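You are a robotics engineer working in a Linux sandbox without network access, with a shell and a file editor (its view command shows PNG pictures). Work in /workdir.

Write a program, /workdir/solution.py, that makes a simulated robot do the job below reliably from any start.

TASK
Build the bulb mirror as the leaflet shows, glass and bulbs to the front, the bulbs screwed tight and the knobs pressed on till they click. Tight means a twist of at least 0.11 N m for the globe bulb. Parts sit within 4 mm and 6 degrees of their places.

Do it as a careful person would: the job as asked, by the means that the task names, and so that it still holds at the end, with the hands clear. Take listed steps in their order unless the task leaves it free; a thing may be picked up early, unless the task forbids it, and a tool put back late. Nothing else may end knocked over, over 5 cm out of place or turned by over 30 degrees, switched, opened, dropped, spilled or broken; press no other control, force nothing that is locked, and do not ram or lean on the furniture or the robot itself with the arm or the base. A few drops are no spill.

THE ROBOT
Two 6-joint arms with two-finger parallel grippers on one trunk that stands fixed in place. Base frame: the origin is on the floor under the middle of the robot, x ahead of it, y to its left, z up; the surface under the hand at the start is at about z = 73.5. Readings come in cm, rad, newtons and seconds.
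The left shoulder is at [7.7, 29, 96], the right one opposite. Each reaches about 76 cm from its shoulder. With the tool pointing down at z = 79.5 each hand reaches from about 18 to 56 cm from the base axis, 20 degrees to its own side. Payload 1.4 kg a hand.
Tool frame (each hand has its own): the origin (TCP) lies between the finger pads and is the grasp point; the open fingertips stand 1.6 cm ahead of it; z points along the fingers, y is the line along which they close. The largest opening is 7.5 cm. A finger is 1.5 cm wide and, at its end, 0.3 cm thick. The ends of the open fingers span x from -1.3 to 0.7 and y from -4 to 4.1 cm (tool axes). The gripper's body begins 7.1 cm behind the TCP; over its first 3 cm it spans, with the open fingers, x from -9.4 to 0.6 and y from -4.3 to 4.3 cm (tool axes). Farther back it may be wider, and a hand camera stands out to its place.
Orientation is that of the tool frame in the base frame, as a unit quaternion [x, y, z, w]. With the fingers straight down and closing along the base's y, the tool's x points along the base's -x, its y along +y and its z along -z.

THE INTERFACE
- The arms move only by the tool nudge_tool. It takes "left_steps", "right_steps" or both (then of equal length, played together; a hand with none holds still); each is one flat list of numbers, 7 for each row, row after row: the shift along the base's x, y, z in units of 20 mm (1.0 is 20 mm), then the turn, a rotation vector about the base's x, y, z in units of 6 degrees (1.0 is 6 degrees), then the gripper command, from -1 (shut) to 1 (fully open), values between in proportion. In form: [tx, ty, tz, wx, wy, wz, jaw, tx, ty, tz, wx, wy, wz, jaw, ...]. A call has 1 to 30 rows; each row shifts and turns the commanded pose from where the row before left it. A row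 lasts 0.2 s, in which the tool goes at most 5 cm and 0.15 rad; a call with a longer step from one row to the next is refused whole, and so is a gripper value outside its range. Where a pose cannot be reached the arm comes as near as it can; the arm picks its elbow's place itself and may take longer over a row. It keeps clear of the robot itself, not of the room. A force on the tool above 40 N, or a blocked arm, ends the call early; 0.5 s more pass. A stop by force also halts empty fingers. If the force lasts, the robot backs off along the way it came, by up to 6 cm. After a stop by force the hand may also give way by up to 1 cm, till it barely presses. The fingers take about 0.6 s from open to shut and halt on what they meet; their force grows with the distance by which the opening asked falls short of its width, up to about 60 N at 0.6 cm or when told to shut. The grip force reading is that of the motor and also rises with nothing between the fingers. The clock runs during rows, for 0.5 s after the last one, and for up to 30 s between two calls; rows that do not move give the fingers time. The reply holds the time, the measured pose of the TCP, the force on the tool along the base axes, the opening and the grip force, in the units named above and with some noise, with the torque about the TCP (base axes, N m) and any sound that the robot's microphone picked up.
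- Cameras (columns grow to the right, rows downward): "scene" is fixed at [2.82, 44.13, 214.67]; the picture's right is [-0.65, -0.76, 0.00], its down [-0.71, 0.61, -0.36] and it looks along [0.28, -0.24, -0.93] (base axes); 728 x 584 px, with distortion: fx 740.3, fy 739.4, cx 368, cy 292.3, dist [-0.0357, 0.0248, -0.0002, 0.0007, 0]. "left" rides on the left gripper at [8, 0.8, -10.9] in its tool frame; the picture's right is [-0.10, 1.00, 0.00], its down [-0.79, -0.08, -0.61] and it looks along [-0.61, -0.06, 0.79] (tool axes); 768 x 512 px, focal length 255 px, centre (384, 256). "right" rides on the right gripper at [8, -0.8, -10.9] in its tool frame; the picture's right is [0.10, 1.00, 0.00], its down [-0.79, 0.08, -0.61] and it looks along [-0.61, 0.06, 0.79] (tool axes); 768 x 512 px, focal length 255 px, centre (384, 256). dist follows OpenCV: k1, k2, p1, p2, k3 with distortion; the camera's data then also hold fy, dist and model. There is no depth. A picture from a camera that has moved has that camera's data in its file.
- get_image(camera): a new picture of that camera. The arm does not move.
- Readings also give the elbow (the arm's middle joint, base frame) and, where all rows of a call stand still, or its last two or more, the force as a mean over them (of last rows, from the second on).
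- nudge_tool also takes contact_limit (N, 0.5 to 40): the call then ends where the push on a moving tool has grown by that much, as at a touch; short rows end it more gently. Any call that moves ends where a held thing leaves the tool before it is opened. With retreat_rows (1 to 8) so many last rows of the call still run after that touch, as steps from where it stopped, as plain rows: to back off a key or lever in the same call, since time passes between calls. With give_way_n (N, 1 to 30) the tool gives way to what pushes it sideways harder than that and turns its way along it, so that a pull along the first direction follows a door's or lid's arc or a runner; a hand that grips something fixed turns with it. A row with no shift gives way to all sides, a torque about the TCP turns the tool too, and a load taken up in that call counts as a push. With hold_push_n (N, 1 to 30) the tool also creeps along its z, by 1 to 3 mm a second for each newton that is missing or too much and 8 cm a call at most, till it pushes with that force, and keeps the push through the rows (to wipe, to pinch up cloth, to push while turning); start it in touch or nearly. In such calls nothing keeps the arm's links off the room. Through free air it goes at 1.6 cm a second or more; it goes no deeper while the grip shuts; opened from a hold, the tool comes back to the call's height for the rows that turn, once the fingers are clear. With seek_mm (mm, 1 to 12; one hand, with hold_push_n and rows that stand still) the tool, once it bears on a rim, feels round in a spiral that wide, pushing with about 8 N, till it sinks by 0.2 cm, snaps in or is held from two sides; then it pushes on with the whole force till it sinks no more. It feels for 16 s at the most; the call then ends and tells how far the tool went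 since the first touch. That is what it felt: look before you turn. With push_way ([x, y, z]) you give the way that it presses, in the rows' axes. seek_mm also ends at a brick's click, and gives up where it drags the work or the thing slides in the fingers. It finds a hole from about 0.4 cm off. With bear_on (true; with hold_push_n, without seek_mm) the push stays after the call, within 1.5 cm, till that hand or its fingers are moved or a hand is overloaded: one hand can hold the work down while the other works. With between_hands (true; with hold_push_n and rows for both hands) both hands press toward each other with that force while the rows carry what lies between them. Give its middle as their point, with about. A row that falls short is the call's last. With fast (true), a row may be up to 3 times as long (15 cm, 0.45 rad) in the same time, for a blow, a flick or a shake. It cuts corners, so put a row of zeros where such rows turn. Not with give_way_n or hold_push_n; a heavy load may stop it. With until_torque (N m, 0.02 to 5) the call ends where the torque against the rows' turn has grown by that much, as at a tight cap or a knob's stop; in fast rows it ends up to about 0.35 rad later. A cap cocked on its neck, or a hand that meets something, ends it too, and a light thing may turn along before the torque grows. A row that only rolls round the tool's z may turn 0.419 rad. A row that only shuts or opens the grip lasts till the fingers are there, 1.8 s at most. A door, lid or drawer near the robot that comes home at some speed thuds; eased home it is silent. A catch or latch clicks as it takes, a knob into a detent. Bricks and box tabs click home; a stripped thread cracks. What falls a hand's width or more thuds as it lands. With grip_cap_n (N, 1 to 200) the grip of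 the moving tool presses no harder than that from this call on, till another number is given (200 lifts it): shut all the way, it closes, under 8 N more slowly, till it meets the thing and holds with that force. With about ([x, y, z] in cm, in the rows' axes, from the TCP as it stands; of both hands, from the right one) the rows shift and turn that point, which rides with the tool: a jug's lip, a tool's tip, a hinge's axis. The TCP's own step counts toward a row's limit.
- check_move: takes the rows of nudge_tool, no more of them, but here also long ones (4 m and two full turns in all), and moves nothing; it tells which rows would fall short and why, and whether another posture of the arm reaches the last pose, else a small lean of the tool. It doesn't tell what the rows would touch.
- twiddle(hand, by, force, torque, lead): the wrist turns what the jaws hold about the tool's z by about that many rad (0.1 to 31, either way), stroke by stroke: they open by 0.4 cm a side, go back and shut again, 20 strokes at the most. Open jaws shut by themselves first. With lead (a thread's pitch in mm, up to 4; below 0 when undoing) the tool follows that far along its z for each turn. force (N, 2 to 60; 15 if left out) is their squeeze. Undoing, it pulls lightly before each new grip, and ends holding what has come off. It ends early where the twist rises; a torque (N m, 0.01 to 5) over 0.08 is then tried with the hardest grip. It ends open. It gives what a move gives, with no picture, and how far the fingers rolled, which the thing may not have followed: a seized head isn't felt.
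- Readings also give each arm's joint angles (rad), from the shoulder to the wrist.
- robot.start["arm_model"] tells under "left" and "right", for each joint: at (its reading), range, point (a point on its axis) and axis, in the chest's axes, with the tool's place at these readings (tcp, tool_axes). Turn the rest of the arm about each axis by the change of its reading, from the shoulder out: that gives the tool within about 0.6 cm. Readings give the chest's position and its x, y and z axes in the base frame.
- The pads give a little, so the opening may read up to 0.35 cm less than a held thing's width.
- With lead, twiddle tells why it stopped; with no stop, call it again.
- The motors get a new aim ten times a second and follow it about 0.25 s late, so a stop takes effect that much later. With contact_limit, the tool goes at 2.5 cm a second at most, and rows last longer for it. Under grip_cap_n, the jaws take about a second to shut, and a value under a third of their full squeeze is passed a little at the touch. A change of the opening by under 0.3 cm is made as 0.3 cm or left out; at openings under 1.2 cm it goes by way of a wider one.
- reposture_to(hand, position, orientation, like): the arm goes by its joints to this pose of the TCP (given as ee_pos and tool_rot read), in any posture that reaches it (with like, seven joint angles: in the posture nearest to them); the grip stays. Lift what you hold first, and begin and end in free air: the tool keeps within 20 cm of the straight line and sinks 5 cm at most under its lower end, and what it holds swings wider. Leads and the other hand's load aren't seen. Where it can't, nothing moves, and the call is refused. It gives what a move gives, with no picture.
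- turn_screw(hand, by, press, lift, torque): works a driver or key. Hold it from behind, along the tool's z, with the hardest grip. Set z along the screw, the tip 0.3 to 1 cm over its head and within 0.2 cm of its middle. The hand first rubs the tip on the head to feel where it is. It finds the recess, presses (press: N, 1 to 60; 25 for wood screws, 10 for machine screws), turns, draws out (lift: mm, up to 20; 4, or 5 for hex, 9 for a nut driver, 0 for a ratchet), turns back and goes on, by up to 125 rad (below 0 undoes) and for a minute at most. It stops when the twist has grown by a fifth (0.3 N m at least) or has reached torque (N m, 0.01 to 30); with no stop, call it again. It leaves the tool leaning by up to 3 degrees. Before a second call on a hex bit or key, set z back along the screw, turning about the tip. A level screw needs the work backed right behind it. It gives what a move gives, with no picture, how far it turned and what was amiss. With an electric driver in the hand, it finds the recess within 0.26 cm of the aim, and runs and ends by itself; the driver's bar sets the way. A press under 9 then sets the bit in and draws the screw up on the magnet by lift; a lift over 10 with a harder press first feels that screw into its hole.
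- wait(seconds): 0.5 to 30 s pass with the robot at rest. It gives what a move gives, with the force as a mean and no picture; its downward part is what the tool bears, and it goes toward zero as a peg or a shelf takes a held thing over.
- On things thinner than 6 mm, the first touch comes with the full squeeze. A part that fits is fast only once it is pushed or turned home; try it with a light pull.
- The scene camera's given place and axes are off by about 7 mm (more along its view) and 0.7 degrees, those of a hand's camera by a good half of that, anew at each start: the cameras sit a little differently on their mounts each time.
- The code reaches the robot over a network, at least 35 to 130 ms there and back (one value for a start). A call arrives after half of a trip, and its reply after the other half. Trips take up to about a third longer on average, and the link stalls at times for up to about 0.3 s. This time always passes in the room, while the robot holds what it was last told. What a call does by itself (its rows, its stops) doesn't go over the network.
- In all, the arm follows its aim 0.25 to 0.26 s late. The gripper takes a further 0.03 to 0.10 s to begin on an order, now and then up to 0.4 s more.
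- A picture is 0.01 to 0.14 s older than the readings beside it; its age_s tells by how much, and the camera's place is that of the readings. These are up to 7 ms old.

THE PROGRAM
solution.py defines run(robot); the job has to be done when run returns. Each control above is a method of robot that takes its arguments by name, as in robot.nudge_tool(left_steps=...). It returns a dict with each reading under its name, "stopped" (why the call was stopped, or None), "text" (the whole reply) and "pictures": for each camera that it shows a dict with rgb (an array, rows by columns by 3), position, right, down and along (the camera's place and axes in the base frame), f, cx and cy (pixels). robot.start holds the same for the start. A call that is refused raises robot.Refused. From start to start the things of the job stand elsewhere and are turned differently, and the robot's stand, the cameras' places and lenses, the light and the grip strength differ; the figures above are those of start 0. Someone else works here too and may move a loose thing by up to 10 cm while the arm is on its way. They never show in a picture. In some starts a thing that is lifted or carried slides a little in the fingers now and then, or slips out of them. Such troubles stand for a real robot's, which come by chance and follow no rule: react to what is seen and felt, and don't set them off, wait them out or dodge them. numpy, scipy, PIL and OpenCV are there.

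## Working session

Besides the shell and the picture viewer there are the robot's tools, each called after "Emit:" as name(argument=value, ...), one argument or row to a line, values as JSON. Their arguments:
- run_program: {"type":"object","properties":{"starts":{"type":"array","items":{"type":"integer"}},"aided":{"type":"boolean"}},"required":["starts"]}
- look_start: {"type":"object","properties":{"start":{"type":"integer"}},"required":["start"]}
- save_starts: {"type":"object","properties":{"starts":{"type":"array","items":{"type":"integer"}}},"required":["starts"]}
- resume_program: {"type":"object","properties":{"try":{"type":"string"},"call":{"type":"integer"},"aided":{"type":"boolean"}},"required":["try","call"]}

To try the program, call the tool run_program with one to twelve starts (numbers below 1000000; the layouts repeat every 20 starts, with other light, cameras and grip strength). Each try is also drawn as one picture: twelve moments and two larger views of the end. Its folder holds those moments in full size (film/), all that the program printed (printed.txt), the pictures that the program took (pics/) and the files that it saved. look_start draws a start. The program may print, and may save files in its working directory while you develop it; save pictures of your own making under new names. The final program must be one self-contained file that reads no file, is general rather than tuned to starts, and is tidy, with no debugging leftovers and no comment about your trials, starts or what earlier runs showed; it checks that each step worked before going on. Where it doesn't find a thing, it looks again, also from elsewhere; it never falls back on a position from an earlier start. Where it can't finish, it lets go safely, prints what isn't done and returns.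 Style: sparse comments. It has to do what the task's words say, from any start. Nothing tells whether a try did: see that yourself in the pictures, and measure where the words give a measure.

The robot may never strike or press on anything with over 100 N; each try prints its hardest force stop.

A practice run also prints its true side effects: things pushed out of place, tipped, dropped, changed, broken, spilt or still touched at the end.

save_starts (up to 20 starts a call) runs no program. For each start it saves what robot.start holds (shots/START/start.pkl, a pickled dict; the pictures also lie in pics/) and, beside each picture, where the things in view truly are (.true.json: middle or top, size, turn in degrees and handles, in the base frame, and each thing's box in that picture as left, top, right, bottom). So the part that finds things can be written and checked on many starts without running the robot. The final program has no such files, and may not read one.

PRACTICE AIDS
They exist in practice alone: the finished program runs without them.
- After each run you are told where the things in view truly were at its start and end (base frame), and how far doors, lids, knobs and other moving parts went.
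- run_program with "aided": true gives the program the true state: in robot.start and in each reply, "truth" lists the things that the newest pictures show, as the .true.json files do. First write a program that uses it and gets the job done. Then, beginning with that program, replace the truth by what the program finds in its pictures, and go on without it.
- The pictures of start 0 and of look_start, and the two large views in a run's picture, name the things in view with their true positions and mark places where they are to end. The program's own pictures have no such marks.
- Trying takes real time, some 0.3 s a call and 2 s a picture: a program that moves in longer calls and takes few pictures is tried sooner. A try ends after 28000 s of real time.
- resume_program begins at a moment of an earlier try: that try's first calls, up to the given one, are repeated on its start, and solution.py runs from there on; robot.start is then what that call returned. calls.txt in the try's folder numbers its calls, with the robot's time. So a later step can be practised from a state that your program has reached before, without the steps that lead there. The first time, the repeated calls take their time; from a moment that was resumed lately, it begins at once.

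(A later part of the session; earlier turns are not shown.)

```bash
cd /workdir; cat src/c_see.py
```

```text
# ---------------------------------------------------------------- pictures

FOCAL, CENTRE = 254.8, np.array([383.5, 255.5])


def nominal_mount(side):
    along = unit([-0.609, -0.06 * side, 0.791])
    right = unit([-0.0975 * side, 0.995, 0])
    right = unit(right - along * (along @ right))
    return frame(np.array([right, np.cross(along, right), along]).T, (8.02, 0.8 * side, -10.96))


def project(camera, points):
    local = (points - camera[:3, 3]) @ camera[:3, :3]
    return local[..., :2] / np.maximum(local[..., 2:], 0.5) * FOCAL + CENTRE, local[..., 2]


def sample(image, uv):
    count = uv.size // 2
    flat = np.zeros((count // 1000 + 1) * 2000, np.float32)
    flat[:uv.size] = uv.ravel()
    out = cv2.remap(image, flat.reshape(-1, 1000, 2), None, cv2.INTER_LINEAR, borderMode=cv2.BORDER_REPLICATE)
    return out.reshape((-1,) + image.shape[2:])[:count].reshape(uv.shape[:-1] + image.shape[2:])


def hand_mask(mount, gap):
    mask = np.zeros((512, 768), np.uint8)
    tip = [(0.7, 0, 1.6), (0.7, 0.3, 1.6), (-1.3, 0, 1.6), (0.7, 0.67, -1.4), (0.7, 0, -1.4), (-3.2, 0, -1.4)]
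    root = tip[3:] + [(0.7, 2.4, -5.1), (0.7, 2.5, -7.3), (0.7, 0, -7.3), (-8, 0, -6)]
    body = [(0.9, 4.5, -6.5), (0.9, 4.5, -10), (-2, 3, -16), (0.9, -4.5, -6.5), (0.9, -4.5, -10), (-2, -3, -16)]
    hulls = [(np.array(part) + Y * gap / 2) * (1, sign, 1) for part in (tip, root) for sign in (-1, 1)]
    for hull in hulls + [np.array(body)]:
        cv2.fillConvexPoly(mask, cv2.convexHull(project(mount, hull)[0].astype(np.int32)), 255)
    mask = cv2.dilate(mask, np.ones((7, 7)))
    mask[:3] = mask[-3:] = mask[:, :3] = mask[:, -3:] = 255
    return mask


def blocked(eye, points, boxes, pad):
    """Which points lie behind one of the boxes (rows: rotation, centre, half size, rounding)."""
    R, centre, half, rounding = boxes[:, :9].reshape(-1, 3, 3), boxes[:, 9:12], boxes[:, 12:15], boxes[:, 15]
    length = norm(points - eye)
    ray = unit(points - eye) @ R + 1e-9
    start = (eye - centre)[:, None] @ R
    reach = (half + (rounding + pad)[:, None])[:, None]
    a, b = (-reach - start) / ray, (reach - start) / ray
    enter, leave = np.minimum(a, b).max(2), np.maximum(a, b).min(2)
    nearest = start - ray * (ray * start).sum(2, keepdims=True)
    inside = norm(nearest) < (norm(half) + rounding + pad)[:, None]
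    deep = np.where(half.any(1)[:, None], enter, -(ray * start).sum(2) - 0.5 * rounding[:, None])
    return (inside & (enter < leave) & (leave > 0) & (deep < length - np.maximum(0.1, 4 * pad)[:, None])).any(0)


class View:
    """One picture of a hand camera."""

    def __init__(self, arm, rgb):
        self.arm, self.rgb, self.camera, self.matches = arm, rgb, None, {}
        self.image = cv2.GaussianBlur(np.sqrt(rgb.astype(np.float32) + 8) * 16, (0, 0), 0.6)
        self.mask = hand_mask(arm.mount, arm.gap)
        self.fields = {}

    def field(self, blur):
        """Edge strength and doubled edge angle, as a vector for each pixel."""
        if not self.fields:
            grey = self.image.mean(2, keepdims=True)
            image = grey + 2 * (self.image - grey)
            gx, gy = (cv2.Sobel(image, -1, *d) / 8 for d in ((1, 0), (0, 1)))
            v = np.stack([(gx * gx - gy * gy).mean(2), 2 * (gx * gy).mean(2)], 2)
            self.fields[0] = v / (norm(v) + 30)[..., None]
        if blur not in self.fields:
            self.fields[blur] = cv2.GaussianBlur(self.fields[0], (0, 0), blur)
        return self.fields[blur]

    def peaks(self, uv, normal, reach):
        """Offsets and strengths of the image's edges along the normals."""
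        s = np.arange(-reach - 1, reach + 1.01, 0.5)
        along = normal[:, ::-1] * (-1, 1)
        spots = uv[:, None, None] + s[:, None, None] * normal[:, None, None]
        profile = sample(self.image, spots + np.arange(-1.5, 2)[:, None] * along[:, None, None]).mean(2)
        step = profile[:, 2:] - profile[:, :-2]
        grey = step.mean(2)
        size = np.sqrt(grey ** 2 + 4 * ((step - grey[..., None]) ** 2).mean(2))
        a, b, c = size[:, :-2], size[:, 1:-1], size[:, 2:]
        strength = b * ((b >= a) & (b > c))
        offset = s[2:-2] + np.clip(0.25 * (a - c) / np.minimum(a - 2 * b + c, -1e-6), -0.3, 0.3)
        best = np.argsort(-strength, 1)[:, :4]
        strength = np.take_along_axis(strength, best, 1)
        return np.take_along_axis(offset, best, 1), strength ** 2 / (strength ** 2 + 30)


class Outline:
    """The edges of a shape as a camera, given in the shape's frame, should see them."""

    def __init__(self, rows, camera):
        P = rows[:, :3]
        self.uv, depth = project(camera, P)
        self.normal = unit((np.cross(P - camera[:3, 3], rows[:, 3:6]) @ camera[:3, :3])[:, :2])
        slope = (self.uv - CENTRE) / FOCAL
        pull = (camera[:3, :2].T - slope[:, :, None] * camera[:3, 2]) * (FOCAL / depth)[:, None, None]
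        self.flow = np.concatenate([pull, np.cross(P[:, None], pull)], 2)
        self.J = (self.normal[:, :, None] * self.flow).sum(1)
        pixels = norm(project(camera, P + rows[:, 3:6] * rows[:, 7:8])[0] - self.uv)
        group = rows[:, 8].astype(int)
        # Points of one edge share their errors, so an edge counts as few measurements.
        length = np.bincount(group, pixels)[group] + 1e-9
        self.count = rows[:, 6] * pixels / length * 3 * length / (length + 25)
        self.weight = rows[:, 6] * pixels / np.sqrt(1 + length / 40)
        self.noise = 0.4 ** 2 + (0.02 * FOCAL / depth) ** 2


def coarse_guesses(view, outline, root, rng):
    """Twists, in units of the prior's root, that put the outline on edges of the picture."""
    pick = rng.choice(len(outline.uv), 90, p=outline.weight / outline.weight.sum())
    flow, (nx, ny) = outline.flow[pick] @ root, outline.normal[pick].T
    doubled = np.stack([nx * nx - ny * ny, 2 * nx * ny], 1)
    scale = np.sqrt((flow ** 2).sum(1).mean(0))
    guesses = rng.normal(size=(2500, 6)) * 1.25
    for blur, keep in ((3.0, 60), (2.0, 40), (1.2, 40)):
        spots = outline.uv[pick] + (flow @ guesses.T).transpose(2, 0, 1)
        score = (sample(view.field(blur), spots) * doubled).sum(2).mean(1)
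        best = guesses[np.argsort(-score * np.exp(-0.012 * (guesses ** 2).sum(1)))[:keep]]
        guesses = np.repeat(best, 25, 0) + rng.normal(size=(keep * 25, 6)) * np.minimum(0.6 * blur / scale, 0.5)
    chosen = []
    for guess in best:
        if all(norm((guess - other) * scale) > 4 for other in chosen):
            chosen.append(guess)
    return chosen[:4]


def refine(view, rows, camera, root, guess, widths):
    """Fits the edges from one guess; gives the score, the twist and the picture's information on it."""
    for width in widths:
        outline = Outline(rows, inv(exp6(root @ guess)) @ camera)
        offset, strength = view.peaks(outline.uv, outline.normal, np.ceil(2.2 * width))
        J, start, index = outline.J @ root, guess, np.arange(len(rows))
        for sigma in width * np.array([1, 0.85, 0.7, 0.6]):
            fit = strength * np.exp(-0.5 * ((offset - (J @ (guess - start))[:, None]) / sigma) ** 2)
            best = fit.argmax(1)
            trust, target = fit[index, best], offset[index, best] + J @ start
            w = trust * outline.count / outline.noise
            guess = np.linalg.solve(J.T @ (J * w[:, None]) + np.eye(6), J.T @ (w * target))
    evidence = outline.J.T @ (w * target)
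    score = trust @ outline.weight / outline.weight.sum()
    return score, guess, outline.J.T @ (outline.J * w[:, None]), evidence


# ---------------------------------------------------------------- what is known

class Thing:
    """A part or tray, placed in the frame of a hand, of another thing or of the robot's base."""

    def __init__(self, kind, shape=None):
        self.kind, self.shape = kind, shape or SHAPES[kind]
        self.parent, self.local, self.slot = None, EYE, None
        self.known = self.fitted = False

    def pose(self):
        return self.local if self.parent is None else self.parent.pose() @ self.local

    def jacobian(self, size):
        H = np.zeros((6, size)) if self.parent is None else self.parent.jacobian(size)
        H[:, self.slot] += adjoint(self.pose())
        return H

    def correct(self, d):
        self.local = self.local @ exp6(d)

    def boxes(self, T=None):
        T, solids = self.pose() if T is None else T, self.shape.solids
        return np.c_[np.tile(T[:3, :3].ravel(), (len(solids), 1)), apply(T, solids[:, :3]), solids[:, 3:]]


class Belief:
    """One Kalman filter over the errors of both arms and the poses of all things."""

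    def __init__(self):
        self.P, self.arms, self.things = np.zeros((0, 0)), [], []
        self.rng = np.random.default_rng(1)

    def enrol(self, member, sigma):
        size = len(self.P)
        member.slot = slice(size, size + len(sigma))
        self.P = np.pad(self.P, (0, len(sigma)))
        self.P[member.slot, member.slot] = np.diag(np.square(sigma))

    def add(self, kind, shape=None):
        thing = Thing(kind, shape)
        self.enrol(thing, np.zeros(6))
        self.things.append(thing)
        return thing

    def put(self, thing, parent, local, sigma, about=None):
        """Forgets where the thing was; sigma is in the axes of about, a frame of the parent."""
        thing.parent, thing.local, thing.known = parent, local, True
        self.P[thing.slot] = self.P[:, thing.slot] = 0
        self.loosen(thing, sigma, about)

    def loosen(self, thing, sigma, about=None):
        A = adjoint(inv(thing.local) @ (move(thing.local[:3, 3]) if about is None else about)) * sigma
        self.P[thing.slot, thing.slot] += A @ A.T

    def respin(self, thing, twin):
        """Swaps a thing's pose for one that looks the same."""
        A = adjoint(inv(twin))
        thing.local = thing.local @ twin
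        self.P[thing.slot] = A @ self.P[thing.slot]
        self.P[:, thing.slot] = self.P[:, thing.slot] @ A.T

    def doubt(self, thing, other, point):
        """Covariance of a point of a thing against another thing or a hand."""
        H = thing.jacobian(len(self.P)) - other.jacobian(len(self.P))
        H = H[:3] + np.cross(H[3:].T, point).T
        return H @ self.P @ H.T

    def relative(self, thing, arm):
        """How the state moves the thing against the arm's camera, in the thing's frame."""
        size = len(self.P)
        return adjoint(inv(thing.pose())) @ (thing.jacobian(size) - arm.camera_jacobian(size))

    def update(self, H, information, evidence):
        PH = self.P @ H.T
        gain = PH @ np.linalg.inv(np.eye(len(H)) + information @ H @ PH)
        step = gain @ evidence
        self.P -= gain @ information @ PH.T
        self.P = (self.P + self.P.T) / 2
        for member in self.arms + self.things:
            member.correct(step[member.slot])

    def visible(self, view, thing):
        arm, T = view.arm, thing.pose()
        camera = arm.camera()
        eye = camera[:3, 3]
        rows = thing.shape.edges(apply(inv(T), eye))
        points = apply(T, rows[:, :3])
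        uv, depth = project(camera, points)
        keep = (depth > 2) & (depth < 70) & (abs(uv - CENTRE) < CENTRE - 3).all(1)
        if thing.kind == 'fingers':
            return rows[keep]
        keep &= (sample(view.mask, uv) == 0) & (points[:, 2] > TABLE + TRAY_FLOOR + 0.25)
        if keep.any():
            parts = [(t.boxes(), -0.12 if t is thing else -0.08 if t.parent is thing or t is thing.parent else 0.08)
                     for t in self.things if t.known]
            parts += [(other.boxes(), 0.2) for other in self.arms if other is not arm]
            pad = np.concatenate([np.full(len(boxes), pad) for boxes, pad in parts])
            keep[keep] = ~blocked(eye, points[keep], np.vstack([boxes for boxes, _ in parts]), pad)
        return rows[keep]

    def match(self, view, thing):
        """Best fit of a thing in a picture, or None where too little of it is in view."""
        rows = self.visible(view, thing)
        if len(rows) < 10:
            return None
        camera = inv(thing.pose()) @ view.arm.camera()
        outline = Outline(rows, camera)
        if outline.weight.sum() < 18:
            return None
        H = self.relative(thing, view.arm)
        S = H @ self.P @ H.T + np.diag(spread(0.003, 0.01) ** 2)
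        L = np.linalg.cholesky(S)
        flow = outline.flow.reshape(-1, 6) @ L
        root = L @ np.linalg.eigh(flow.T @ flow)[1]
        doubt = np.sqrt((flow ** 2).sum(1).mean())
        guesses = [np.zeros(6)] + (coarse_guesses(view, outline, root, self.rng) if doubt > 1.3 else [])
        fits = [refine(view, rows, camera, root, guess, (2.6, 1.6)) for guess in guesses]
        score, guess, information, evidence = max(fits, key=lambda f: f[0] * np.exp(-0.008 * f[1] @ f[1]))
        return Match(score, norm(guess), doubt, outline.weight.sum(), root @ guess, (H, information, evidence))

    def observe(self, view, things=None):
        """Corrects the belief by a picture; gives each thing's match."""
        camera, matches = view.arm.camera(), {}

        def rank(thing):
            return np.trace(self.P[thing.slot, thing.slot][:3, :3]) + 0.05 / (1 + len(thing.shape.probes))

        for thing in sorted(things or [t for t in self.things if t.known and t.kind != 'fingers'], key=rank):
            if norm(thing.pose()[:3, 3] - camera[:3, 3]) < 65 and (found := self.match(view, thing)):
                matches[thing] = found
                if found.good:
                    self.update(*found.measurement)
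        view.camera = view.arm.camera()
        return matches


class Match:
    def __init__(self, score, surprise, doubt, size, twist, measurement):
        self.score, self.surprise, self.doubt, self.size = score, surprise, doubt, size
        self.twist, self.measurement = twist, measurement
        self.good = score > 0.4 and surprise < 5.5
```

```bash
cd /workdir; cat src/d_arm.py src/e_rig.py
```

```text
# ---------------------------------------------------------------- arms

PLAY = np.array([[0.04, 0.18, 0.11, 0.6, 0.52, 0.5], [0, 0.006, 0.004, 0.02, 0, 0]]) * DEG
SLACK = np.array([0.06, 0.06, 0.08, 0.15, 0.15, 0.18]) * DEG
SAG = np.array([0, 0.012, 0.035, 0.02, 0, 0]) * DEG


class Arm:
    """Readings and the estimated true geometry of one arm."""

    def __init__(self, belief, name):
        self.name, self.side, self.belief = name, 1 if name == 'left' else -1, belief
        self.errors = np.array([np.zeros(6), np.zeros(6), SAG, np.zeros(6)])
        self.root, self.mount = EYE, nominal_mount(self.side)
        self.shoulder = move(6, 30 * self.side, 90)
        self.q = self.goal = self.aim = self.play = self.force = self.torque = self.cached = None
        self.way, self.lead, self.gap, self.jaw = np.zeros(6), np.zeros(6), 7.5, 1.0
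        sigma = [np.array([1, 1.5, 2, 3, 2.2, 2.2]) * DEG, SLACK, SAG * 0.8, np.full(6, 0.08 * DEG),
                 spread((0.9, 0.6, 0.5), 0.45), spread(0.27, 0.25)]
        belief.enrol(self, np.concatenate(sigma))
        belief.arms.append(self)

    def read(self, R, position):
        self.q, self.cached = inverse(self.side, frame(R, position)), None

    def anchor(self):
        """Takes the arm to be resting where it was told to, so that the next rows cancel its lag."""
        self.play = PLAY[0] + PLAY[1] * levers(chain(self.side, self.q))
        if self.goal is not None:
            self.lead = self.lead + self.goal - self.q
        self.goal, self.aim = self.q, self.q + self.play * self.way

    def brace(self):
        """From here on, what the arm falls short by is taken to be a push on something."""
        self.anchor()
        self.lead = np.zeros(6)

    def error(self, q):
        offset, slack, sag, backlash = self.errors
        return offset + slack + sag * levers(chain(self.side, q)) + backlash * self.way

    def frames(self, q=None):
        if q is not None:
            return self.root @ chain(self.side, q + self.error(q))
        if self.cached is None:
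            self.cached = self.frames(self.q)
        return self.cached

    def pose(self, q=None):
        return self.frames(q)[..., 6, :, :]

    def camera(self):
        return self.pose() @ self.mount

    def solve(self, T):
        """Readings at which the tool truly is at T."""
        true = inverse(self.side, inv(self.root) @ T)
        return true - self.error(true - self.errors[0])

    def jacobian(self, size):
        J = joint_twists(self.side, self.frames())
        H = np.zeros((6, size))
        H[:, self.slot][:, :30] = np.hstack([J, J, J * levers(chain(self.side, self.q)), J * self.way,
                                            adjoint(self.root @ self.shoulder)])
        return H

    def camera_jacobian(self, size):
        H = self.jacobian(size)
        H[:, self.slot][:, 30:] = adjoint(self.camera())
        return H

    def correct(self, d):
        self.errors = self.errors + d[:24].reshape(4, 6)
        self.root = self.root @ self.shoulder @ exp6(d[24:30]) @ inv(self.shoulder)
        self.mount, self.cached = self.mount @ exp6(d[30:]), None

    def age(self, travel):
        """What the model doesn't explain changes as the arm travels."""
        keep, P = np.exp(-(travel + 0.3 * DEG) / (25 * DEG)), self.belief.P
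        slack = slice(self.slot.start + 6, self.slot.start + 12)
        self.errors[1] *= keep
        P[slack] *= keep
        P[:, slack] *= keep
        P[slack, slack] += np.diag((1 - keep ** 2) * SLACK ** 2)
        self.cached = None

    def spheres(self, C, gap=None):
        table = arm_spheres(self.gap if gap is None else gap)
        T = C[..., table[:, 0].astype(int), :, :]
        return (T[..., :3, :3] @ table[:, 1:4, None])[..., 0] + T[..., :3, 3], table[:, 4], table[:, 5]

    def boxes(self, q=None, berth=0):
        """The arm as an obstacle; the robot itself wants a wide berth between the arms' links."""
        centres, radii, _ = self.spheres(self.frames(q))
        radii = radii + berth * np.array([0, 3.4, 3.4, 2.2, 1.5, 0, 0.5])[arm_spheres(0)[:, 0].astype(int)] * (radii > 1.5)
        return np.c_[np.tile(np.eye(3).ravel(), (len(radii), 1)), centres, 0 * centres, radii]


# ---------------------------------------------------------------- moving

def fixed_box(low, high, T=EYE):
    low, high = np.array(low, float), np.array(high, float)
    return np.r_[T[:3, :3].ravel(), apply(T, (low + high) / 2), (high - low) / 2, 0]


TABLE_BOX = fixed_box((-20, -150, 0), (150, 150, TABLE))
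TRUNK = np.array([fixed_box((-12, -44, 60), (16.3, 44, 87.6)), fixed_box((-12, -6, 60), (0, 6, 200))])


def distance_to(points, radii, boxes, cap=4.0):
    """Least gap between spheres (poses x spheres) and boxes, for each pose."""
    R, centre, half, rounding = boxes[:, :9].reshape(-1, 3, 3), boxes[:, 9:12], boxes[:, 12:15], boxes[:, 15]
    extent = (abs(R) @ half[..., None])[..., 0] + rounding[:, None] + cap
    low, high = points.min(0) - radii[:, None], points.max(0) + radii[:, None]
    s, b = np.nonzero(((low[:, None] < centre + extent) & (high[:, None] > centre - extent)).all(2))
    outside = abs((points[:, s] - centre[b]).swapaxes(0, 1) @ R[b]) - half[b][:, None]
    gaps = norm(np.maximum(outside, 0)) + np.minimum(outside.max(2), 0) - (rounding[b] + radii[s])[:, None]
    return gaps.min(0, initial=cap)


def shifted(T, boxes):
    return np.c_[(T[:3, :3] @ boxes[:, :9].reshape(-1, 3, 3)).reshape(-1, 9), apply(T, boxes[:, 9:12]), boxes[:, 12:]]


def placed(T, spheres):
    """Centres of spheres in each of the poses T."""
    return spheres[:, :3] @ T[..., :3, :3].swapaxes(-1, -2) + T[..., None, :3, 3]


def room_for(T, spheres, boxes):
    """Least gap between a rigid set of spheres and boxes, for each of the poses T."""
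    flat = T.reshape(-1, 4, 4)
    parts = [distance_to(placed(part, spheres), spheres[:, 3], boxes)
             for part in np.array_split(flat, len(flat) // 100 + 1)]
    return np.concatenate(parts).reshape(T.shape[:-2])


def between(T0, T1, step=0.5):
    """Poses on the straight way from T0 to T1, without T0."""
    d = difference(T1, T0)
    count = int(max(norm(d[:3]) / step, norm(d[3:]) / (4 * step * DEG))) + 1
    u = np.arange(1, count + 1)[:, None] / count
    return frame(Rotation.from_rotvec(d[3:] * u).as_matrix() @ T0[:3, :3], T0[:3, 3] + d[:3] * u)


def subdivide(a, b, step=2 * DEG):
    return np.linspace(a, b, int(abs(b - a).max() / step) + 2)


class Rig:
    """The robot's controls, on top of what is known of the arms and the things."""

    def __init__(self, robot):
        self.robot, self.belief, self.sounds = robot, Belief(), []
        self.left, self.right = Arm(self.belief, 'left'), Arm(self.belief, 'right')
        self.room = np.array([TABLE_BOX])
        self.fingers = self.belief.add('fingers', SHAPES['knob'])
        self.take(robot.start)
        for arm in self.belief.arms:
            arm.anchor()

    def other(self, arm):
        return self.left if arm is self.right else self.right

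    def take(self, reply):
        self.reply = reply
        self.sounds += [line for line in reply.get('text', '').split('\n') if line.startswith('heard')]
        for arm in self.belief.arms:
            joints = np.delete(reply[arm.name + '_joint angles'], 2)
            arm.read(forward(arm.side, joints)[:3, :3], reply[arm.name + '_ee_pos'])
            arm.gap, arm.force = reply[arm.name + '_finger_gap'], np.array(reply[arm.name + '_force'])
            arm.torque = np.array(reply[arm.name + '_torque'])

    def heard(self, *sounds):
        return any(sound in line for sound in sounds for line in self.sounds)

    def picture(self, arm):
        shot = self.robot.get_image(camera=arm.name)['pictures'][arm.name]
        R = Rotation.from_matrix(np.array([shot['right'], shot['down'], shot['along']]).T).as_matrix()
        T = frame(R, shot['position']) @ inv(nominal_mount(arm.side))
        arm.read(T[:3, :3], T[:3, 3])
        return View(arm, shot['rgb'])

    def look(self, arm, things=None):
        view = self.picture(arm)
        view.matches = self.belief.observe(view, things)
        return view

    def look_at_fingers(self, view):
        """Finds how the camera sits on its hand."""
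        self.fingers.shape = finger_shape(view.arm.side, view.arm.gap)
        self.belief.put(self.fingers, view.arm, EYE, np.zeros(6))
        found = self.belief.observe(view, [self.fingers]).get(self.fingers)
        self.fingers.known, self.fingers.parent = False, None
        view.mask = hand_mask(view.arm.mount, view.arm.gap)
        return bool(found and found.good)

    def held(self, arm):
        return next((t for t in self.belief.things if t.known and t.parent is arm), None)

    def obstacles(self, arm, ignore=(), other_arm=True, berth=1):
        ignore = [*ignore, arm and self.held(arm)]
        boxes = [t.boxes() for t in self.belief.things if t.known and t not in ignore]
        if other_arm:
            boxes.append(self.other(arm).boxes(berth=berth))
        return np.vstack([self.room] + boxes)

    def clearance(self, arm, q, boxes, gap=None, load=None):
        """Free space round the arm and its load (thing, pose in the hand) at joint readings q."""
        q = np.reshape(q, (-1, 6))
        free = np.full(len(q), -9.0)
        valid = np.flatnonzero(joint_room(q) > 1.5)
        for part in np.array_split(valid, len(valid) // 60 + 1) if len(valid) else []:
            C = arm.frames(q[part])
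            centres, radii, berth = arm.spheres(C, gap)
            radii = radii + berth
            if load:
                probes = load[0].shape.probes
                centres = np.concatenate([centres, placed(C[:, 6] @ load[1], probes)], 1)
                radii = np.r_[radii, probes[:, 3]]
            column = fixed_box((0, -5.5, -5), (0, 5.5, 7), arm.shoulder) + np.r_[np.zeros(12), 5.5, 0, 0, 0]
            own = norm(centres[:, 12:, None] - centres[:, None, :9]) - radii[12:, None] - radii[:9] + 3
            free[part] = np.min([distance_to(centres[:, 1:], radii[1:], np.vstack([boxes, TRUNK])),
                                 distance_to(centres[:, 10:], radii[10:], column[None]),
                                 own[:, 2:].min((1, 2))], 0)
        return free

    def route(self, arm, goal, berth=1.5):
        """Corners of a free way through joint space, or None."""
        thing, boxes, start = self.held(arm), self.obstacles(arm), arm.q
        load = thing and (thing, thing.local)
        ends = self.clearance(arm, [start, goal], boxes, load=load)

        def passable(q):
            need = np.min([np.full(len(q), berth), ends[0] + 0.1 * abs(q - start).max(1) / DEG,
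                           ends[1] + 0.1 * abs(q - goal).max(1) / DEG], 0)
            return self.clearance(arm, q, boxes, load=load) >= need - 0.15

        def free(a, b):
            return passable(subdivide(a, b)).all()

        if ends[1] < -1:
            return None
        if free(start, goal):
            return [start, goal]
        way = self.detour(arm, start, goal, free) or self.search(start, goal, passable)
        if way is None:
            return None
        for _ in range(2):
            corners = np.vstack([way[:1]] + [np.linspace(a, b, 4)[1:] for a, b in zip(way, way[1:])])
            way, i = [corners[0]], 0
            while i < len(corners) - 1:
                i = next(j for j in range(len(corners) - 1, i, -1) if j == i + 1 or free(corners[i], corners[j]))
                way.append(corners[i])
            way.reverse()
        return way

    def detour(self, arm, start, goal, free):
        options = []
        for q in (start, goal):
            T = arm.pose(q)
            moved = [move(Z * up) @ T @ move(0, 0, -back) for up, back in ((5, 0), (0, 5), (10, 2), (16, 2), (4, 10))]
            options.append([q] + [v for v in arm.solve(np.array(moved)) if joint_room(v) > 2 and free(q, v)])
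        for a, b in sorted(itertools.product(*options), key=lambda p: norm(p[0] - start) + norm(p[1] - goal))[1:]:
            if free(a, b):
                return [start, a, b, goal]
        return None

    def search(self, start, goal, passable):
        """Grows two random trees until they meet."""
        trees, rng = [([start], [0]), ([goal], [0])], self.belief.rng

        def extend(tree, target):
            nodes, parents = tree
            near = int(norm((np.array(nodes) - target) * (2, 2, 2, 1, 1, 0.7)).argmin())
            steps = subdivide(nodes[near], target)
            reach = np.argmin(np.r_[passable(steps[1:]), False])
            for k in sorted({*range(8, reach, 8), reach} - {0}):
                nodes.append(steps[k])
                parents.append(near)
                near = len(nodes) - 1
            return near, reach == len(steps) - 1

        def branch(tree, k):
            return [tree[0][k]] + (branch(tree, tree[1][k]) if k else [])

        for attempt in range(500):
            one, two = trees[::1 - 2 * (attempt % 2)]
            middle = start + (goal - start) * rng.random()
            target = middle + rng.normal(size=6) * rng.uniform(0.1, 0.8) + rng.random() * np.r_[0, -0.5, np.zeros(4)]
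            i, _ = extend(one, np.clip(target, LOW + 0.05, HIGH - 0.05))
            j, met = extend(two, one[0][i])
            if met:
                way = branch(one, i)[::-1] + branch(two, j)[1:]
                return way[::-1] if attempt % 2 else way
        return None

    def send(self, arm, path, **options):
        """Plays one row for each joint position; gives False where the robot stopped short."""
        for first in range(0, len(path), 26):
            rows, travel = [], 0
            for q in path[first:first + 26]:
                arm.way = np.clip(arm.way + (q - arm.goal) / (0.1 * DEG), -1, 1)
                aim = q + arm.play * arm.way
                step = difference(forward(arm.side, aim), forward(arm.side, arm.aim))
                parts = int(max(norm(step[:3]) / 4.9, norm(step[3:]) / 0.148)) + 1
                rows += [*step[:3] / 2 / parts, *step[3:] / (6 * DEG) / parts, arm.jaw] * parts
                travel += abs(q - arm.goal).max()
                arm.goal, arm.aim = q, aim
            self.take(self.robot.nudge_tool(**{arm.name + '_steps': [float(v) for v in rows[:210]]}, **options))
            arm.age(travel)
            if self.reply['stopped'] or 'out of reach' in self.reply['text']:
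                arm.brace()
                return False
        return True

    def follow(self, arm, way, speed=3.2, rest=1, **options):
        """Runs along close joint positions with at most speed cm in a row, easing in and out."""
        way = np.vstack([arm.goal, way])
        T = forward(arm.side, way)
        turns = norm((T[1:, :3, :3] - T[:-1, :3, :3]).reshape(-1, 9)) / np.sqrt(2)
        cost = np.max([norm(np.diff(T[:, :3, 3], axis=0)), turns * 28, abs(np.diff(way, axis=0)).max(1) * 25], 0)
        length = np.r_[0, np.cumsum(cost + 1e-9)]
        for count in itertools.count(1):
            k = np.arange(1, count + 1)
            steps = np.minimum(1, np.minimum(k * 0.4, (count + 1 - k) * 0.3 + 0.05))
            if steps.sum() * speed >= length[-1]:
                break
        marks = np.r_[np.cumsum(steps) / steps.sum(), np.ones(rest)] * length[-1]
        return self.send(arm, np.stack([np.interp(marks, length, q) for q in way.T], 1), **options)

    def go(self, arm, goal, speed=3.2):
        """Moves through free space to joint readings or to a tool pose."""
        goal = arm.solve(goal) if goal.ndim == 2 else goal
        for berth in (1.5, 1.5, 0.8, 0.4):
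            arm.anchor()
            way = self.route(arm, goal, berth)
            if way is not None:
                if self.follow(arm, np.vstack([subdivide(a, b)[1:] for a, b in zip(way, way[1:])]), speed):
                    return
        raise Blocked(f'the {arm.name} arm found no way')

    def trace(self, arm, poses, speed=1.0, **options):
        """Moves the tool through close poses, on from where it was last told to be."""
        way = arm.solve(np.concatenate([[arm.pose(arm.goal)], poses]))
        if not joint_room(way[1:]).min() > 0.3:
            raise Blocked(f'a move lies out of the {arm.name} arm\'s reach')
        return self.follow(arm, way[1:], speed, **options)

    def line(self, arm, T, speed=1.0, **options):
        return self.trace(arm, between(arm.pose(arm.goal), T), speed, **options)

    def step(self, arm, T, point=(0, 0, 0), slack=0.5, speed=0.7):
        """A short, exact move of a point of the hand; the sticky wrist isn't reversed for less than slack degrees."""
        arm.anchor()
        goal, aim = arm.solve(T), apply(T, point)
        if not joint_room(goal) > 0.3:
            raise Blocked(f'a move lies out of the {arm.name} arm\'s reach')
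        lazy = (abs(goal - arm.q) < slack * DEG) & ((goal - arm.q) * arm.way < 0) & (np.arange(6) > 2)
        goal = np.where(lazy, arm.q, goal)
        J = joint_twists(arm.side, arm.frames())[:, :3]
        goal[:3] += np.linalg.solve(J[:3] + np.cross(J[3:].T, aim).T, aim - apply(arm.pose(goal), point))
        return self.follow(arm, subdivide(arm.q, goal)[1:], speed)

    def relax(self, arm):
        """Takes back the push that has built up since the arm was braced."""
        arm.anchor()
        self.follow(arm, subdivide(arm.goal, arm.goal - 0.85 * arm.lead)[1:], 1.0)
        arm.brace()

    def grip(self, arm, gap, **options):
        arm.jaw = float(np.clip(gap / 3.75 - 1, -1, 1))
        self.send(arm, [arm.goal], **options)
        return arm.gap
```

```bash
cd /workdir; cat src/g_grasp.py src/h_plan.py
```

```text
# ---------------------------------------------------------------- grasps and seats

class Handling:
    """How one kind of part is held, and how it slides down its z to get home."""

    def __init__(self, kind, grasps, costs, widths, firm, twins, stroke, keys):
        body = hand_spheres(0)
        clear = room_for(grasps, body[body[:, 3] > 1.5], Thing(kind).boxes()) > 0.2
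        self.grasps, self.costs, self.twins, self.stroke = grasps[clear], costs[clear], twins, stroke
        self.widths, self.firm = (np.broadcast_to(values, len(grasps))[clear] for values in (widths, firm))
        self.keys, self.width, self.pairs = np.array(keys, float), np.max(widths), None

    def pairings(self):
        """Which grasps (rows) leave room for a second hand to come into which others (columns)."""
        if self.pairs is None:
            first, second = hand_spheres(self.width), hand_spheres(self.width + 2)
            held = np.array([grasp if firm else squared(grasp) for grasp, firm in zip(self.grasps, self.firm)])
            held, rows = np.unique(held.round(3), axis=0, return_inverse=True)
            centres, reach = placed(held, first).reshape(-1, 3), np.tile(first[:, 3], len(held))[:, None] + second[:, 3]
            self.pairs = np.zeros((len(self.grasps),) * 2, bool)
            for j in np.flatnonzero(self.firm):
                gaps = [cdist(centres, spot) - reach for spot in placed(self.grasps[j] @ move(0, 0, [0, -3]), second)]
                self.pairs[:, j] = (np.min(gaps, 0).reshape(len(held), -1).min(1) > 0)[rows.ravel()]
        return self.pairs


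def squared(grasp):
    """A grasp of the pane once the pads lie flat on it."""
    twist = np.cross(grasp[:3, 1], Y * np.sign(grasp[1, 1]))
    return frame(exp6(np.r_[0, 0, 0, twist])[:3, :3] @ grasp[:3, :3], grasp[:3, 3])


def fingertip_depth(tilt):
    return 1.6 * np.cos(tilt * DEG) + 1.0 * abs(np.sin(tilt * DEG))


def handlings():
    spins, table = rz(np.arange(0, 360, 15)), {}
    z, side, tilt, flip = grid((8.5, 10.6, 13), (0, -90, 90), np.arange(-40, 51, 10), (0, 180))
    z, side, tilt, flip = (v[(side == 0) | (z == 10.6)] for v in (z, side, tilt, flip))
    table['post'] = Handling('post', move(0, 0, z) @ rz(90 + side) @ move(-0.5, 0, 0) @ ry(90 + tilt) @ rz(flip),
                             0.12 * abs(z - 10) + abs(tilt - 20) / 100, np.where(side, 3.0, 3.6), True, EYE[None],
                             POCKET_DEPTH, [(-1.8, 0, 0), (1.8, 0, 0)])
    x, tilt, flip = grid((0, -2, 2), np.arange(-40, 41, 10), (0, 180))
    table['rail'] = Handling('rail', move(x, -fingertip_depth(tilt) - 0.05, 0) @ rz(tilt) @ rx(-90) @ rz(flip),
                             0.15 * abs(x) + abs(tilt) / 60, 3.6, True, ry([0, 180]), STUD_TOP - POST_TOP,
                             [(-POCKET_X, 0, -1.8), (POCKET_X, 0, -1.8)])
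    x, tilt, flip, lean = grid(np.arange(-7.5, 8, 2.5), np.arange(-60, 61, 10), (0, 180), (0, 6, 12, 18, 24))
    table['pane'] = Handling('pane', move(x, 0, PANE_HEIGHT - 0.4) @ rx(lean) @ ry(180 + tilt) @ rz(flip),
                             0.1 * abs(x) + abs(tilt) / 150 + lean / 8, 0.4, lean == 0, EYE[None], PANE_HEIGHT + 0.1,
                             [(-PANE_WIDTH / 2, 0, 0), (PANE_WIDTH / 2, 0, 0)])
    tilt = np.arange(-30, 31, 10)
    table['bulb'] = Handling('bulb', ry(180 + tilt), abs(tilt) / 25, 4.0, True, spins, THREAD, [(0, 0, -BULB_TIP)])
    high, tilt = grid((0, 1), np.arange(-60, 61, 10))
    tips = move(0, 0, 0.4 + 0.85 * high + fingertip_depth(tilt)) @ ry(180 + tilt)
    table['knob'] = Handling('knob', tips, abs(tilt) / 60 + high, 2.4, high == 0, spins, SHAFT_TOP - BASE_TOP, [(0, 0, 0)])
    table['finial'] = Handling('finial', tips, abs(tilt) / 100 + high, 2.1, True, spins, 1.3, [(0, 0, 0)])
    return table


def hand_spheres(gap):
    rows = arm_spheres(gap)
    rows = rows[rows[:, 0] == 6]
    return np.c_[rows[:, 1:4], rows[:, 4] + rows[:, 5]]


def stack(*poses):
    return np.stack(np.broadcast_arrays(*poses), -3)


def longest_run(ok):
    """Along the first axis, the length of the longest cyclic run of True and the index where it ends."""
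    runs, run = [], np.zeros(ok.shape[1:], int)
    for row in np.concatenate([ok, ok]):
        run = (run + 1) * row
        runs.append(np.minimum(run, len(ok)))
    return np.max(runs, 0), np.argmax(runs, 0) % len(ok)


THREAD, PITCH, TURNS = 1.3, 0.282, 2
HANDLING = handlings()
SMALL = ('finial', 'knob', 'bulb')
SPARE = {'post': 2.0, 'rail': 2.0, 'pane': 2.2, 'bulb': 1.6, 'knob': 1.0, 'finial': 1.0}
LIFT = 4


class Seat:
    """A place in the mirror, in the frame of its base; hosts are the seats of the parts that carry it."""

    def __init__(self, kind, local, hosts=()):
        self.kind, self.local, self.hosts, self.how = kind, local, hosts, HANDLING[kind]
        self.thing, self.done, self.poses, self.free = None, False, None, None

    def boxes(self):
        return Thing(self.kind).boxes(self.local)

    def approach(self, grasps):
        """Tool poses at, before and behind the seat, for each twin and grasp."""
        T = self.local @ self.how.twins[:, None] @ grasps
        heights = np.linspace(0, self.how.stroke + 1.8, 2 + int(self.how.stroke / 3))[1:]
        return stack(T, T @ move(0, 0, -3), *[move(self.local[:3, 2] * h) @ T for h in heights])

    def prepare(self, boxes):
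        """Finds which twins and grasps keep the hand clear of the mirror."""
        self.poses = self.approach(self.how.grasps)
        self.free = (room_for(self.poses, hand_spheres(self.how.width + 0.8), boxes).min(-1) > 0.1) & self.how.firm

    def merit(self, ease):
        """Merit of each grasp and its best twin, from the ease of each twin (first axis) and grasp."""
        if self.kind != 'bulb':
            return ease.max(0) - self.how.costs, ease.argmax(0)
        length, end = longest_run(ease > 0)
        return np.where(length > 4, 0.6 + np.minimum(length, 10) / 8, -9) - self.how.costs, end


def mirror_seats():
    """The leaflet's steps in their order."""
    foot = BASE_TOP - POCKET_DEPTH
    posts = [Seat('post', move(x, POCKET_Y, foot)) for x in (POCKET_X, -POCKET_X)]
    rail = Seat('rail', move(0, POCKET_Y, foot + POST_TOP + 1.8), posts)
    seats = posts + [Seat('pane', move(0, POCKET_Y + GROOVE_Y, BASE_TOP), posts), rail]
    seats += [Seat('finial', post.local @ move(0, 0, POST_TOP + 3.6), [post]) for post in posts]
    seats += [Seat('knob', move(x, SHAFT_Y, BASE_TOP)) for x in (-SHAFT_X, SHAFT_X)]
    sockets = [(post, T) for T in SOCKETS['post'] for post in posts[::-1]] + [(rail, T) for T in SOCKETS['rail']]
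    seats += [Seat('bulb', host.local @ T @ move(0, 0, BULB_TIP - THREAD), [host]) for host, T in sockets]
    boxes = [Thing('base').boxes(), fixed_box((-50, -50, -9), (50, 50, 0))]
    for seat in seats:
        seat.prepare(np.vstack(boxes))
        boxes.append(seat.boxes())
    return seats


def base_handles(with_posts):
    """Tool poses and widths for dragging the base: by a pocket's wall, or by a post once both are in."""
    if with_posts:
        x, way, tilt, flip = grid((-POCKET_X, POCKET_X), (0, 1), np.arange(0, 61, 10), (0, 180))
        yaw = np.where(way, 90 + 90 * np.sign(x), 90)
        back = np.where(way, 0.7, 1.5) * np.cos(tilt * DEG)
        T = move(x, POCKET_Y, 11.4) @ rz(yaw) @ move(-back, 0, 0) @ ry(90 + tilt) @ rz(flip)
        return T, np.where(way, 3.0, 3.6), tilt / 100 + 0.3 * (1 - way)
    x, way, tilt, flip = grid((-1, 1), (0, 1), (-20, -10, 0, 10, 20), (0, 180))
    T = move(np.where(way, 13.4 * x, POCKET_X * x), np.where(way, POCKET_Y, 4.85), BASE_TOP + 0.45) @ rz(90 * way)
    return T @ ry(180 + tilt) @ rz(flip) @ move(0.45, 0, 0), np.where(way, 2.2, 2.3), abs(tilt) / 40


def ease_of(room, free=0.6):
    return np.where((room > 3) & (free > 0.1), np.minimum(free, 0.6) + np.minimum(room, 12) / 10, -9)


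def comfort(rig, arm, poses, boxes, gap, load=None, wanted=True):
    """How well the arm does at all of these poses (last axis); below 0 where it can't."""
    q = arm.solve(poses)
    room = np.where(wanted, joint_room(q).min(-1), -9)
    free = np.full(room.shape, -9.0)
    free[room > 3] = rig.clearance(arm, q[room > 3], boxes, gap, load).reshape(-1, q.shape[-2]).min(1)
    return ease_of(room, free)


def rate_picks(rig, arm, thing, pose=None, ignore=()):
    """Ease of each twin and grasp of a part where it lies."""
    how, pose = HANDLING[thing.kind], thing.pose() if pose is None else pose
    T = pose @ how.twins[:, None] @ how.grasps
    poses = stack(T, T @ move(0, 0, -2), T @ move(0, 0, -4), move(Z * LIFT) @ T)
    boxes = rig.obstacles(arm, [thing, *ignore], other_arm=False)
    if thing.kind != 'pane':
        boxes = np.vstack([boxes, thing.boxes(pose)])
    return comfort(rig, arm, poses, boxes, how.width + SPARE[thing.kind])


def vantages(rig, arm, points, boxes, blinds, near, count=4000):
    """Free joint readings from which the arm's camera sees the points, with the share seen and the eye."""
    rng, middle = rig.belief.rng, points.mean(0)
    q = rng.uniform(LOW, HIGH, (count, 6))
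    T = rz(heading(middle - arm.shoulder[:3, 3]) + rng.normal(0, 15, count)) @ ry(rng.uniform(-10, 115, count)) \
        @ turn(2, q[:, 4] - np.pi / 2) @ turn(0, q[:, 5]) @ FLANGE @ arm.mount
    pixel = np.c_[rng.uniform(130, 640, count), rng.uniform(70, 260, count)]
    pixel[:, 1] = np.where(abs(pixel[:, 0] - CENTRE[0]) < 190, 35 + pixel[:, 1] / 2, pixel[:, 1])
    sight = unit(np.c_[(pixel - CENTRE) / FOCAL, np.ones(count)])
    T[:, :3, 3] = middle - (T[:, :3, :3] @ sight[..., None])[..., 0] * rng.uniform(*near, (count, 1))
    q = arm.solve(T @ inv(arm.mount))
    keep = np.flatnonzero((joint_room(q) > 5) & (T[:, 2, 3] > TABLE + 6))[:900]
    thing = rig.held(arm)
    keep = keep[rig.clearance(arm, q[keep], boxes, load=thing and (thing, thing.local)) > 1.4][:250]
    mask, seen = hand_mask(arm.mount, arm.gap), []
    for camera in T[keep]:
        uv, depth = project(camera, points)
        seen.append(((depth > 0) & (sample(mask, uv) == 0)
                     & ~blocked(camera[:3, 3], points, blinds, np.full(len(blinds), -0.1))).mean())
    return q[keep], np.array(seen), T[keep, :3, 3]


# ---------------------------------------------------------------- planning

FOOTPRINT = np.c_[np.stack(grid(np.linspace(-13.5, 13.5, 15), np.linspace(-5, 5, 6), [1.6]), 1), np.full(90, 1.3)]


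class Planner(Rig):
    """Chooses hands, grasps and where the mirror stands."""

    def __init__(self, robot):
        super().__init__(robot)
        self.seats, self.base, self.front_edge, self.middle = mirror_seats(), None, None, None

    def mirror(self):
        return [t for t in self.belief.things if t.known and self.base in (t, t.parent)]

    def loose(self, *kinds):
        return [t for t in self.belief.things if t.known and t.parent is None and t.kind in kinds]

    def seat_pose(self, seat):
        """Where a seat truly is, given how the parts that carry it stand."""
        hosts = [host.thing.pose() @ inv(host.local) for host in seat.hosts] or [self.base.pose()]
        if len(hosts) == 1:
            return hosts[0] @ seat.local
        keys = apply(seat.local, seat.how.keys + Z * seat.how.stroke)
        a, b = apply(hosts[1], keys[0]), apply(hosts[0], keys[1])
        return move((a + b) / 2) @ rz(heading(b - a)) @ move(-keys.mean(0)) @ seat.local

    def rate_seat(self, arm, seat, stand=None, grasp=None):
        """Ease of each twin and grasp at a seat, with the earlier seats filled."""
        stand = self.base.pose() if stand is None else stand
        before = self.seats[:self.seats.index(seat)]
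        gone = self.loose(*{s.kind for s in before if not s.done} - {seat.kind}) + [seat.thing]
        mirror = np.vstack([self.base.boxes(EYE)] + [s.boxes() for s in before])
        boxes = np.vstack([self.obstacles(arm, gone + self.mirror(), other_arm=False), shifted(stand, mirror)])
        poses, wanted = (seat.poses, seat.free) if grasp is None else (seat.approach(grasp[None]), True)
        return comfort(self, arm, stand @ poses, boxes, seat.how.width + 0.8, wanted=wanted)

    def supply_costs(self, thing, ignore=()):
        """For each arm, what it costs to get a part into each grasp."""
        how, costs = HANDLING[thing.kind], {}
        direct = {arm: rate_picks(self, arm, thing, ignore=ignore).max(0) > 0 for arm in self.belief.arms}
        for arm in self.belief.arms:
            if thing.kind in SMALL or thing.kind == 'rail':
                regrasp = 1.0 if direct[arm].any() and thing.kind != 'rail' else 20
            else:
                possible = how.pairings() & direct[self.other(arm)][:, None]
                regrasp = np.where(possible, 1 + 0.2 * how.costs[:, None], 20).min(0)
            costs[arm] = np.where(direct[arm], 0, regrasp)
        return costs

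    def supplies(self, seats):
        """The supply costs for each of the coming seats, with the easiest parts used first."""
        costs, gone = [], []
        for kind, group in itertools.groupby(seats, lambda seat: seat.kind):
            parts, count = self.loose(kind), len(list(group))
            each = sorted((self.supply_costs(thing, gone) for thing in parts),
                          key=lambda cost: sum(c.mean() for c in cost.values()))
            costs += (each + [{arm: np.zeros(1) for arm in self.belief.arms}] * count)[:count]
            gone += parts
        return costs

    def stands(self, ignore):
        """Poses of the base on the free table between the trays."""
        x, y, yaw = grid(self.front_edge + np.arange(7, 34, 2), self.middle + np.arange(-10, 11, 2),
                         np.arange(-60, 61, 10))
        T = move(x, y, TABLE) @ rz(yaw - 90)
        parts = [t.boxes() for t in self.loose('post', 'rail')] + [TRUNK]
        return T[self.fits(T, ignore, 0.8) & (room_for(T, FOOTPRINT, np.vstack(parts)) > 2.8)]

    def fits(self, T, ignore, berth, overhang=1):
        boxes = np.vstack([self.obstacles(None, self.mirror() + ignore, other_arm=False)[1:], TRUNK])
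        on_table = placed(T, FOOTPRINT)[..., 0].min(-1) > self.front_edge - overhang
        return on_table & (room_for(T, FOOTPRINT, boxes) > berth)

    def choose_stand(self, seats):
        """The pose of the base that serves most of the coming seats, and the way there."""
        small = self.loose(*SMALL)
        T = self.stands(small)
        supply = dict(zip(seats, self.supplies(seats)))
        alive, score = np.ones(len(T), bool), np.zeros(len(T))
        served = np.zeros(len(T), int)
        for seat in seats:
            best = np.full(len(T), -9.0)
            for arm in self.belief.arms:
                if alive.any() and np.min(supply[seat][arm]) < 5:
                    ease = np.full((alive.sum(),) + seat.free.shape, -9.0)
                    q = inverse(arm.side, (inv(arm.root) @ T[alive])[:, None, None] @ seat.poses[seat.free])
                    ease[:, seat.free] = ease_of(joint_room(q - arm.errors[0]).min(-1) - 2)
                    merit = seat.merit(ease.swapaxes(0, 1))[0] - supply[seat][arm]
                    best[alive] = np.maximum(best[alive], merit.max(1))
            alive &= (best > -2) & ((seat.kind != 'bulb') | (abs(heading(T[:, :3, 1])) < 36))
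            score += alive * (best + 1)
            served += alive
        here = self.base.pose()
        score -= norm(T[:, :2, 3] - here[:2, 3]) / 30 + 0.7 * ~self.fits(T, [], 0.8)
        options = []
        for k in np.argsort(-score)[:40]:
            count = next((i for i, seat in enumerate(seats[:served[k]])
                          if not self.can_serve(seat, supply[seat], T[k])), served[k])
            way = self.drag_way(T[k], small) if count else None
            if way is not None:
                options.append((score[k] * count / served[k], k, way))
                if count == served[k] or len(options) > 5:
                    break
        if not options:
            raise NoPlan(f'there is no place for the mirror from which a {seats[0].kind} can be fitted')
        return max(options, key=lambda option: option[0])[2]

    def can_serve(self, seat, supply, stand=None):
        return any((seat.merit(self.rate_seat(arm, seat, stand))[0] - supply[arm]).max() > -2
                   for arm in self.belief.arms if np.min(supply[arm]) < 5)

    def drag_way(self, goal, ignore):
        """Close poses along which the base can slide to a goal, or None."""
        start, rng = level(self.base.pose()), self.belief.rng
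        yaw = wrap(heading(goal[:3, 0]) - heading(start[:3, 0]))
        best = None
        for attempt in range(60):
            centres = [start[:3, 3], goal[:3, 3]]
            shares = [0, 1]
            if attempt:
                via = np.r_[goal[0, 3] + rng.normal(0, 4), self.middle + rng.normal(0, 2), TABLE]
                centres[1:1], shares[1:1] = [via, via], [rng.random() * 0.3, 1 - rng.random() * 0.3]
            knots = np.c_[centres, np.array(shares) * yaw / 4]
            knots = np.vstack([knots[:1]] + [subdivide(a, b, 0.7)[1:] for a, b in zip(knots, knots[1:])])
            way = move(knots[:, :3]) @ rz(heading(start[:3, 0]) + knots[:, 3] * 4)
            if self.fits(way[2:], ignore, 0.1, 7).all():
                cost = len(way) + 30 * (not self.fits(way[2:], [], 0.1, 7).all()) \
                    + 20 * (not self.fits(way[4:], ignore, 0.7, 7).all() if len(way) > 4 else 0)
                if best is None or cost < best[0]:
                    best = cost, way
                if cost == len(way) and not attempt:
                    break

    def choose_handle(self, way):
        """Arm, tool pose on the base, width and the number of poses of the way that this grip can serve."""
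        handles, widths, costs = base_handles(self.seats[1].done)
        mirror = np.vstack([t.boxes(t.local if t.parent else EYE) for t in self.mirror()])
        if not self.seats[1].done:
            mirror = mirror[1:]
        options = []
        for arm in self.belief.arms:
            boxes = self.obstacles(arm, self.mirror(), other_arm=False)
            room = joint_room(arm.solve(way[:, None, None] @ stack(handles, handles @ move(0, 0, -4))))
            for k in np.flatnonzero(room[0].min(1) > 4):
                count = 0
                for i in sorted({*range(0, len(way), 3), len(way) - 1}):
                    T = way[i] @ handles[k] @ move(0, 0, [0, -4])
                    near = np.vstack([boxes, shifted(way[i], mirror)])
                    if room[i, k].min() < 4 or self.clearance(arm, arm.solve(T), near, widths[k] + 1).min() < 0.1:
                        break
                    count = i + 1
                ease = min(room[:max(count, 1), k].min(), 12) / 10
                options.append((count / len(way) * 8 + ease - costs[k], arm, handles[k], widths[k], count))
        best = max(options, key=lambda option: option[0], default=None)
        if best is None or best[-1] < min(4, len(way)):
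            raise NoPlan('no hand can move the base')
        return best[1:]

    def choose_part(self, seat):
        """The part and the arm for a seat, with the merit of each grasp there; None where nothing serves."""
        merits = {arm: seat.merit(self.rate_seat(arm, seat))[0] for arm in self.belief.arms}
        options = []
        for thing in self.loose(seat.kind):
            for arm, costs in self.supply_costs(thing).items():
                options.append(((merits[arm] - costs).max(), thing, arm, merits[arm]))
        best = max(options, key=lambda option: option[0], default=[-9])
        return best[1:] if best[0] > -2 else None

    def plan_handover(self, thing, arm, merit, gives):
        """The giver's grasp, this hand's grasp and the pose in which a part changes hands."""
        how, giver, rng = HANDLING[thing.kind], self.other(arm), self.belief.rng
        boxes = np.vstack([self.obstacles(arm, [thing], other_arm=False), TRUNK])
        pairs = np.argwhere(how.pairings() & (gives > -6)[:, None] & (merit > -2))
        count = 2500
        for i, j in pairs[np.argsort(-gives[pairs[:, 0]] - merit[pairs[:, 1]])][:80]:
            held = how.grasps[i] if how.firm[i] else squared(how.grasps[i])
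            tilt = 14 if thing.kind == 'pane' else 60
            T = move(rng.uniform((27, -20, 86), (52, 25, 104), (count, 3))) @ rz(rng.uniform(0, 360, count)) \
                @ rx(rng.normal(0, tilt, count)) @ ry(rng.normal(0, tilt, count)) @ move(-centre_of(thing))
            q = [hand.solve(T[:, None] @ G @ move(0, 0, [0, -4])) for hand, G in ((giver, held), (arm, how.grasps[j]))]
            room = np.minimum(joint_room(q[0]).min(1), joint_room(q[1]).min(1))
            order = np.argsort(-np.minimum(room, 14) - 40 * T[:, 2, 2] * (thing.kind == 'pane'))
            for k in order[room[order] > 6][:60]:
                if room_for(T[k], thing.shape.probes, boxes) > 2.5 \
                        and self.clearance(giver, q[0][k], boxes[:-2]).min() > 1.5 \
                        and self.clearance(arm, q[1][k], boxes[:-2]).min() > 1.5 \
                        and self.clearance(arm, q[1][k], giver.boxes(q[0][k, 0], 1), how.width + 2).min() > 0.4:
                    return i, j, T[k]
        raise NoPlan(f'the {thing.kind} cannot be passed from hand to hand')

    def plan_relay(self, thing, arm, carries, merit=None, avoid=()):
        """A grasp with which to move a small part, and a free spot from which a grasp of merit can take it."""
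        how, rng, count = HANDLING[thing.kind], self.belief.rng, 600
        boxes = np.vstack([self.obstacles(arm, [thing], other_arm=False), TRUNK, *avoid])
        spots = np.c_[self.front_edge + rng.uniform(3, 34, count), self.middle + arm.side * rng.uniform(-12, 46, count),
                      np.full(count, TABLE)]
        for tray in self.loose('frame tray', 'bulb tray'):
            spots[(abs(apply(inv(tray.pose()), spots)[:, :2]) < (13, 16)).all(1), 2] += TRAY_FLOOR
        free = room_for(move(spots), np.array([[0, 0, 1.5, 1.2]]), boxes[boxes[:, 11] + boxes[:, 14] > TABLE + 1])
        spots = spots[free > 2]
        options = []
        for spot in spots[np.argsort(norm(spots - thing.pose()[:3, 3]))][::max(1, len(spots) // 14)]:
            there = rate_picks(self, arm, thing, move(spot))
            carry = carries + there.max(0)
            score = carry.max() + (0 if merit is None else (there.max(0) + merit).max())
            options.append((score - 0.04 * len(options), carry.argmax(), move(spot) @ how.twins[there[:, carry.argmax()].argmax()]))
        best = max(options, key=lambda option: option[0], default=[-9])
        if best[0] < -2:
            raise NoPlan(f'there is no free spot for the {thing.kind}')
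        return best[1:]


def centre_of(thing):
    return Z * {'post': 9, 'pane': 8, 'knob': 1, 'finial': 1.6}.get(thing.kind, 0)
```

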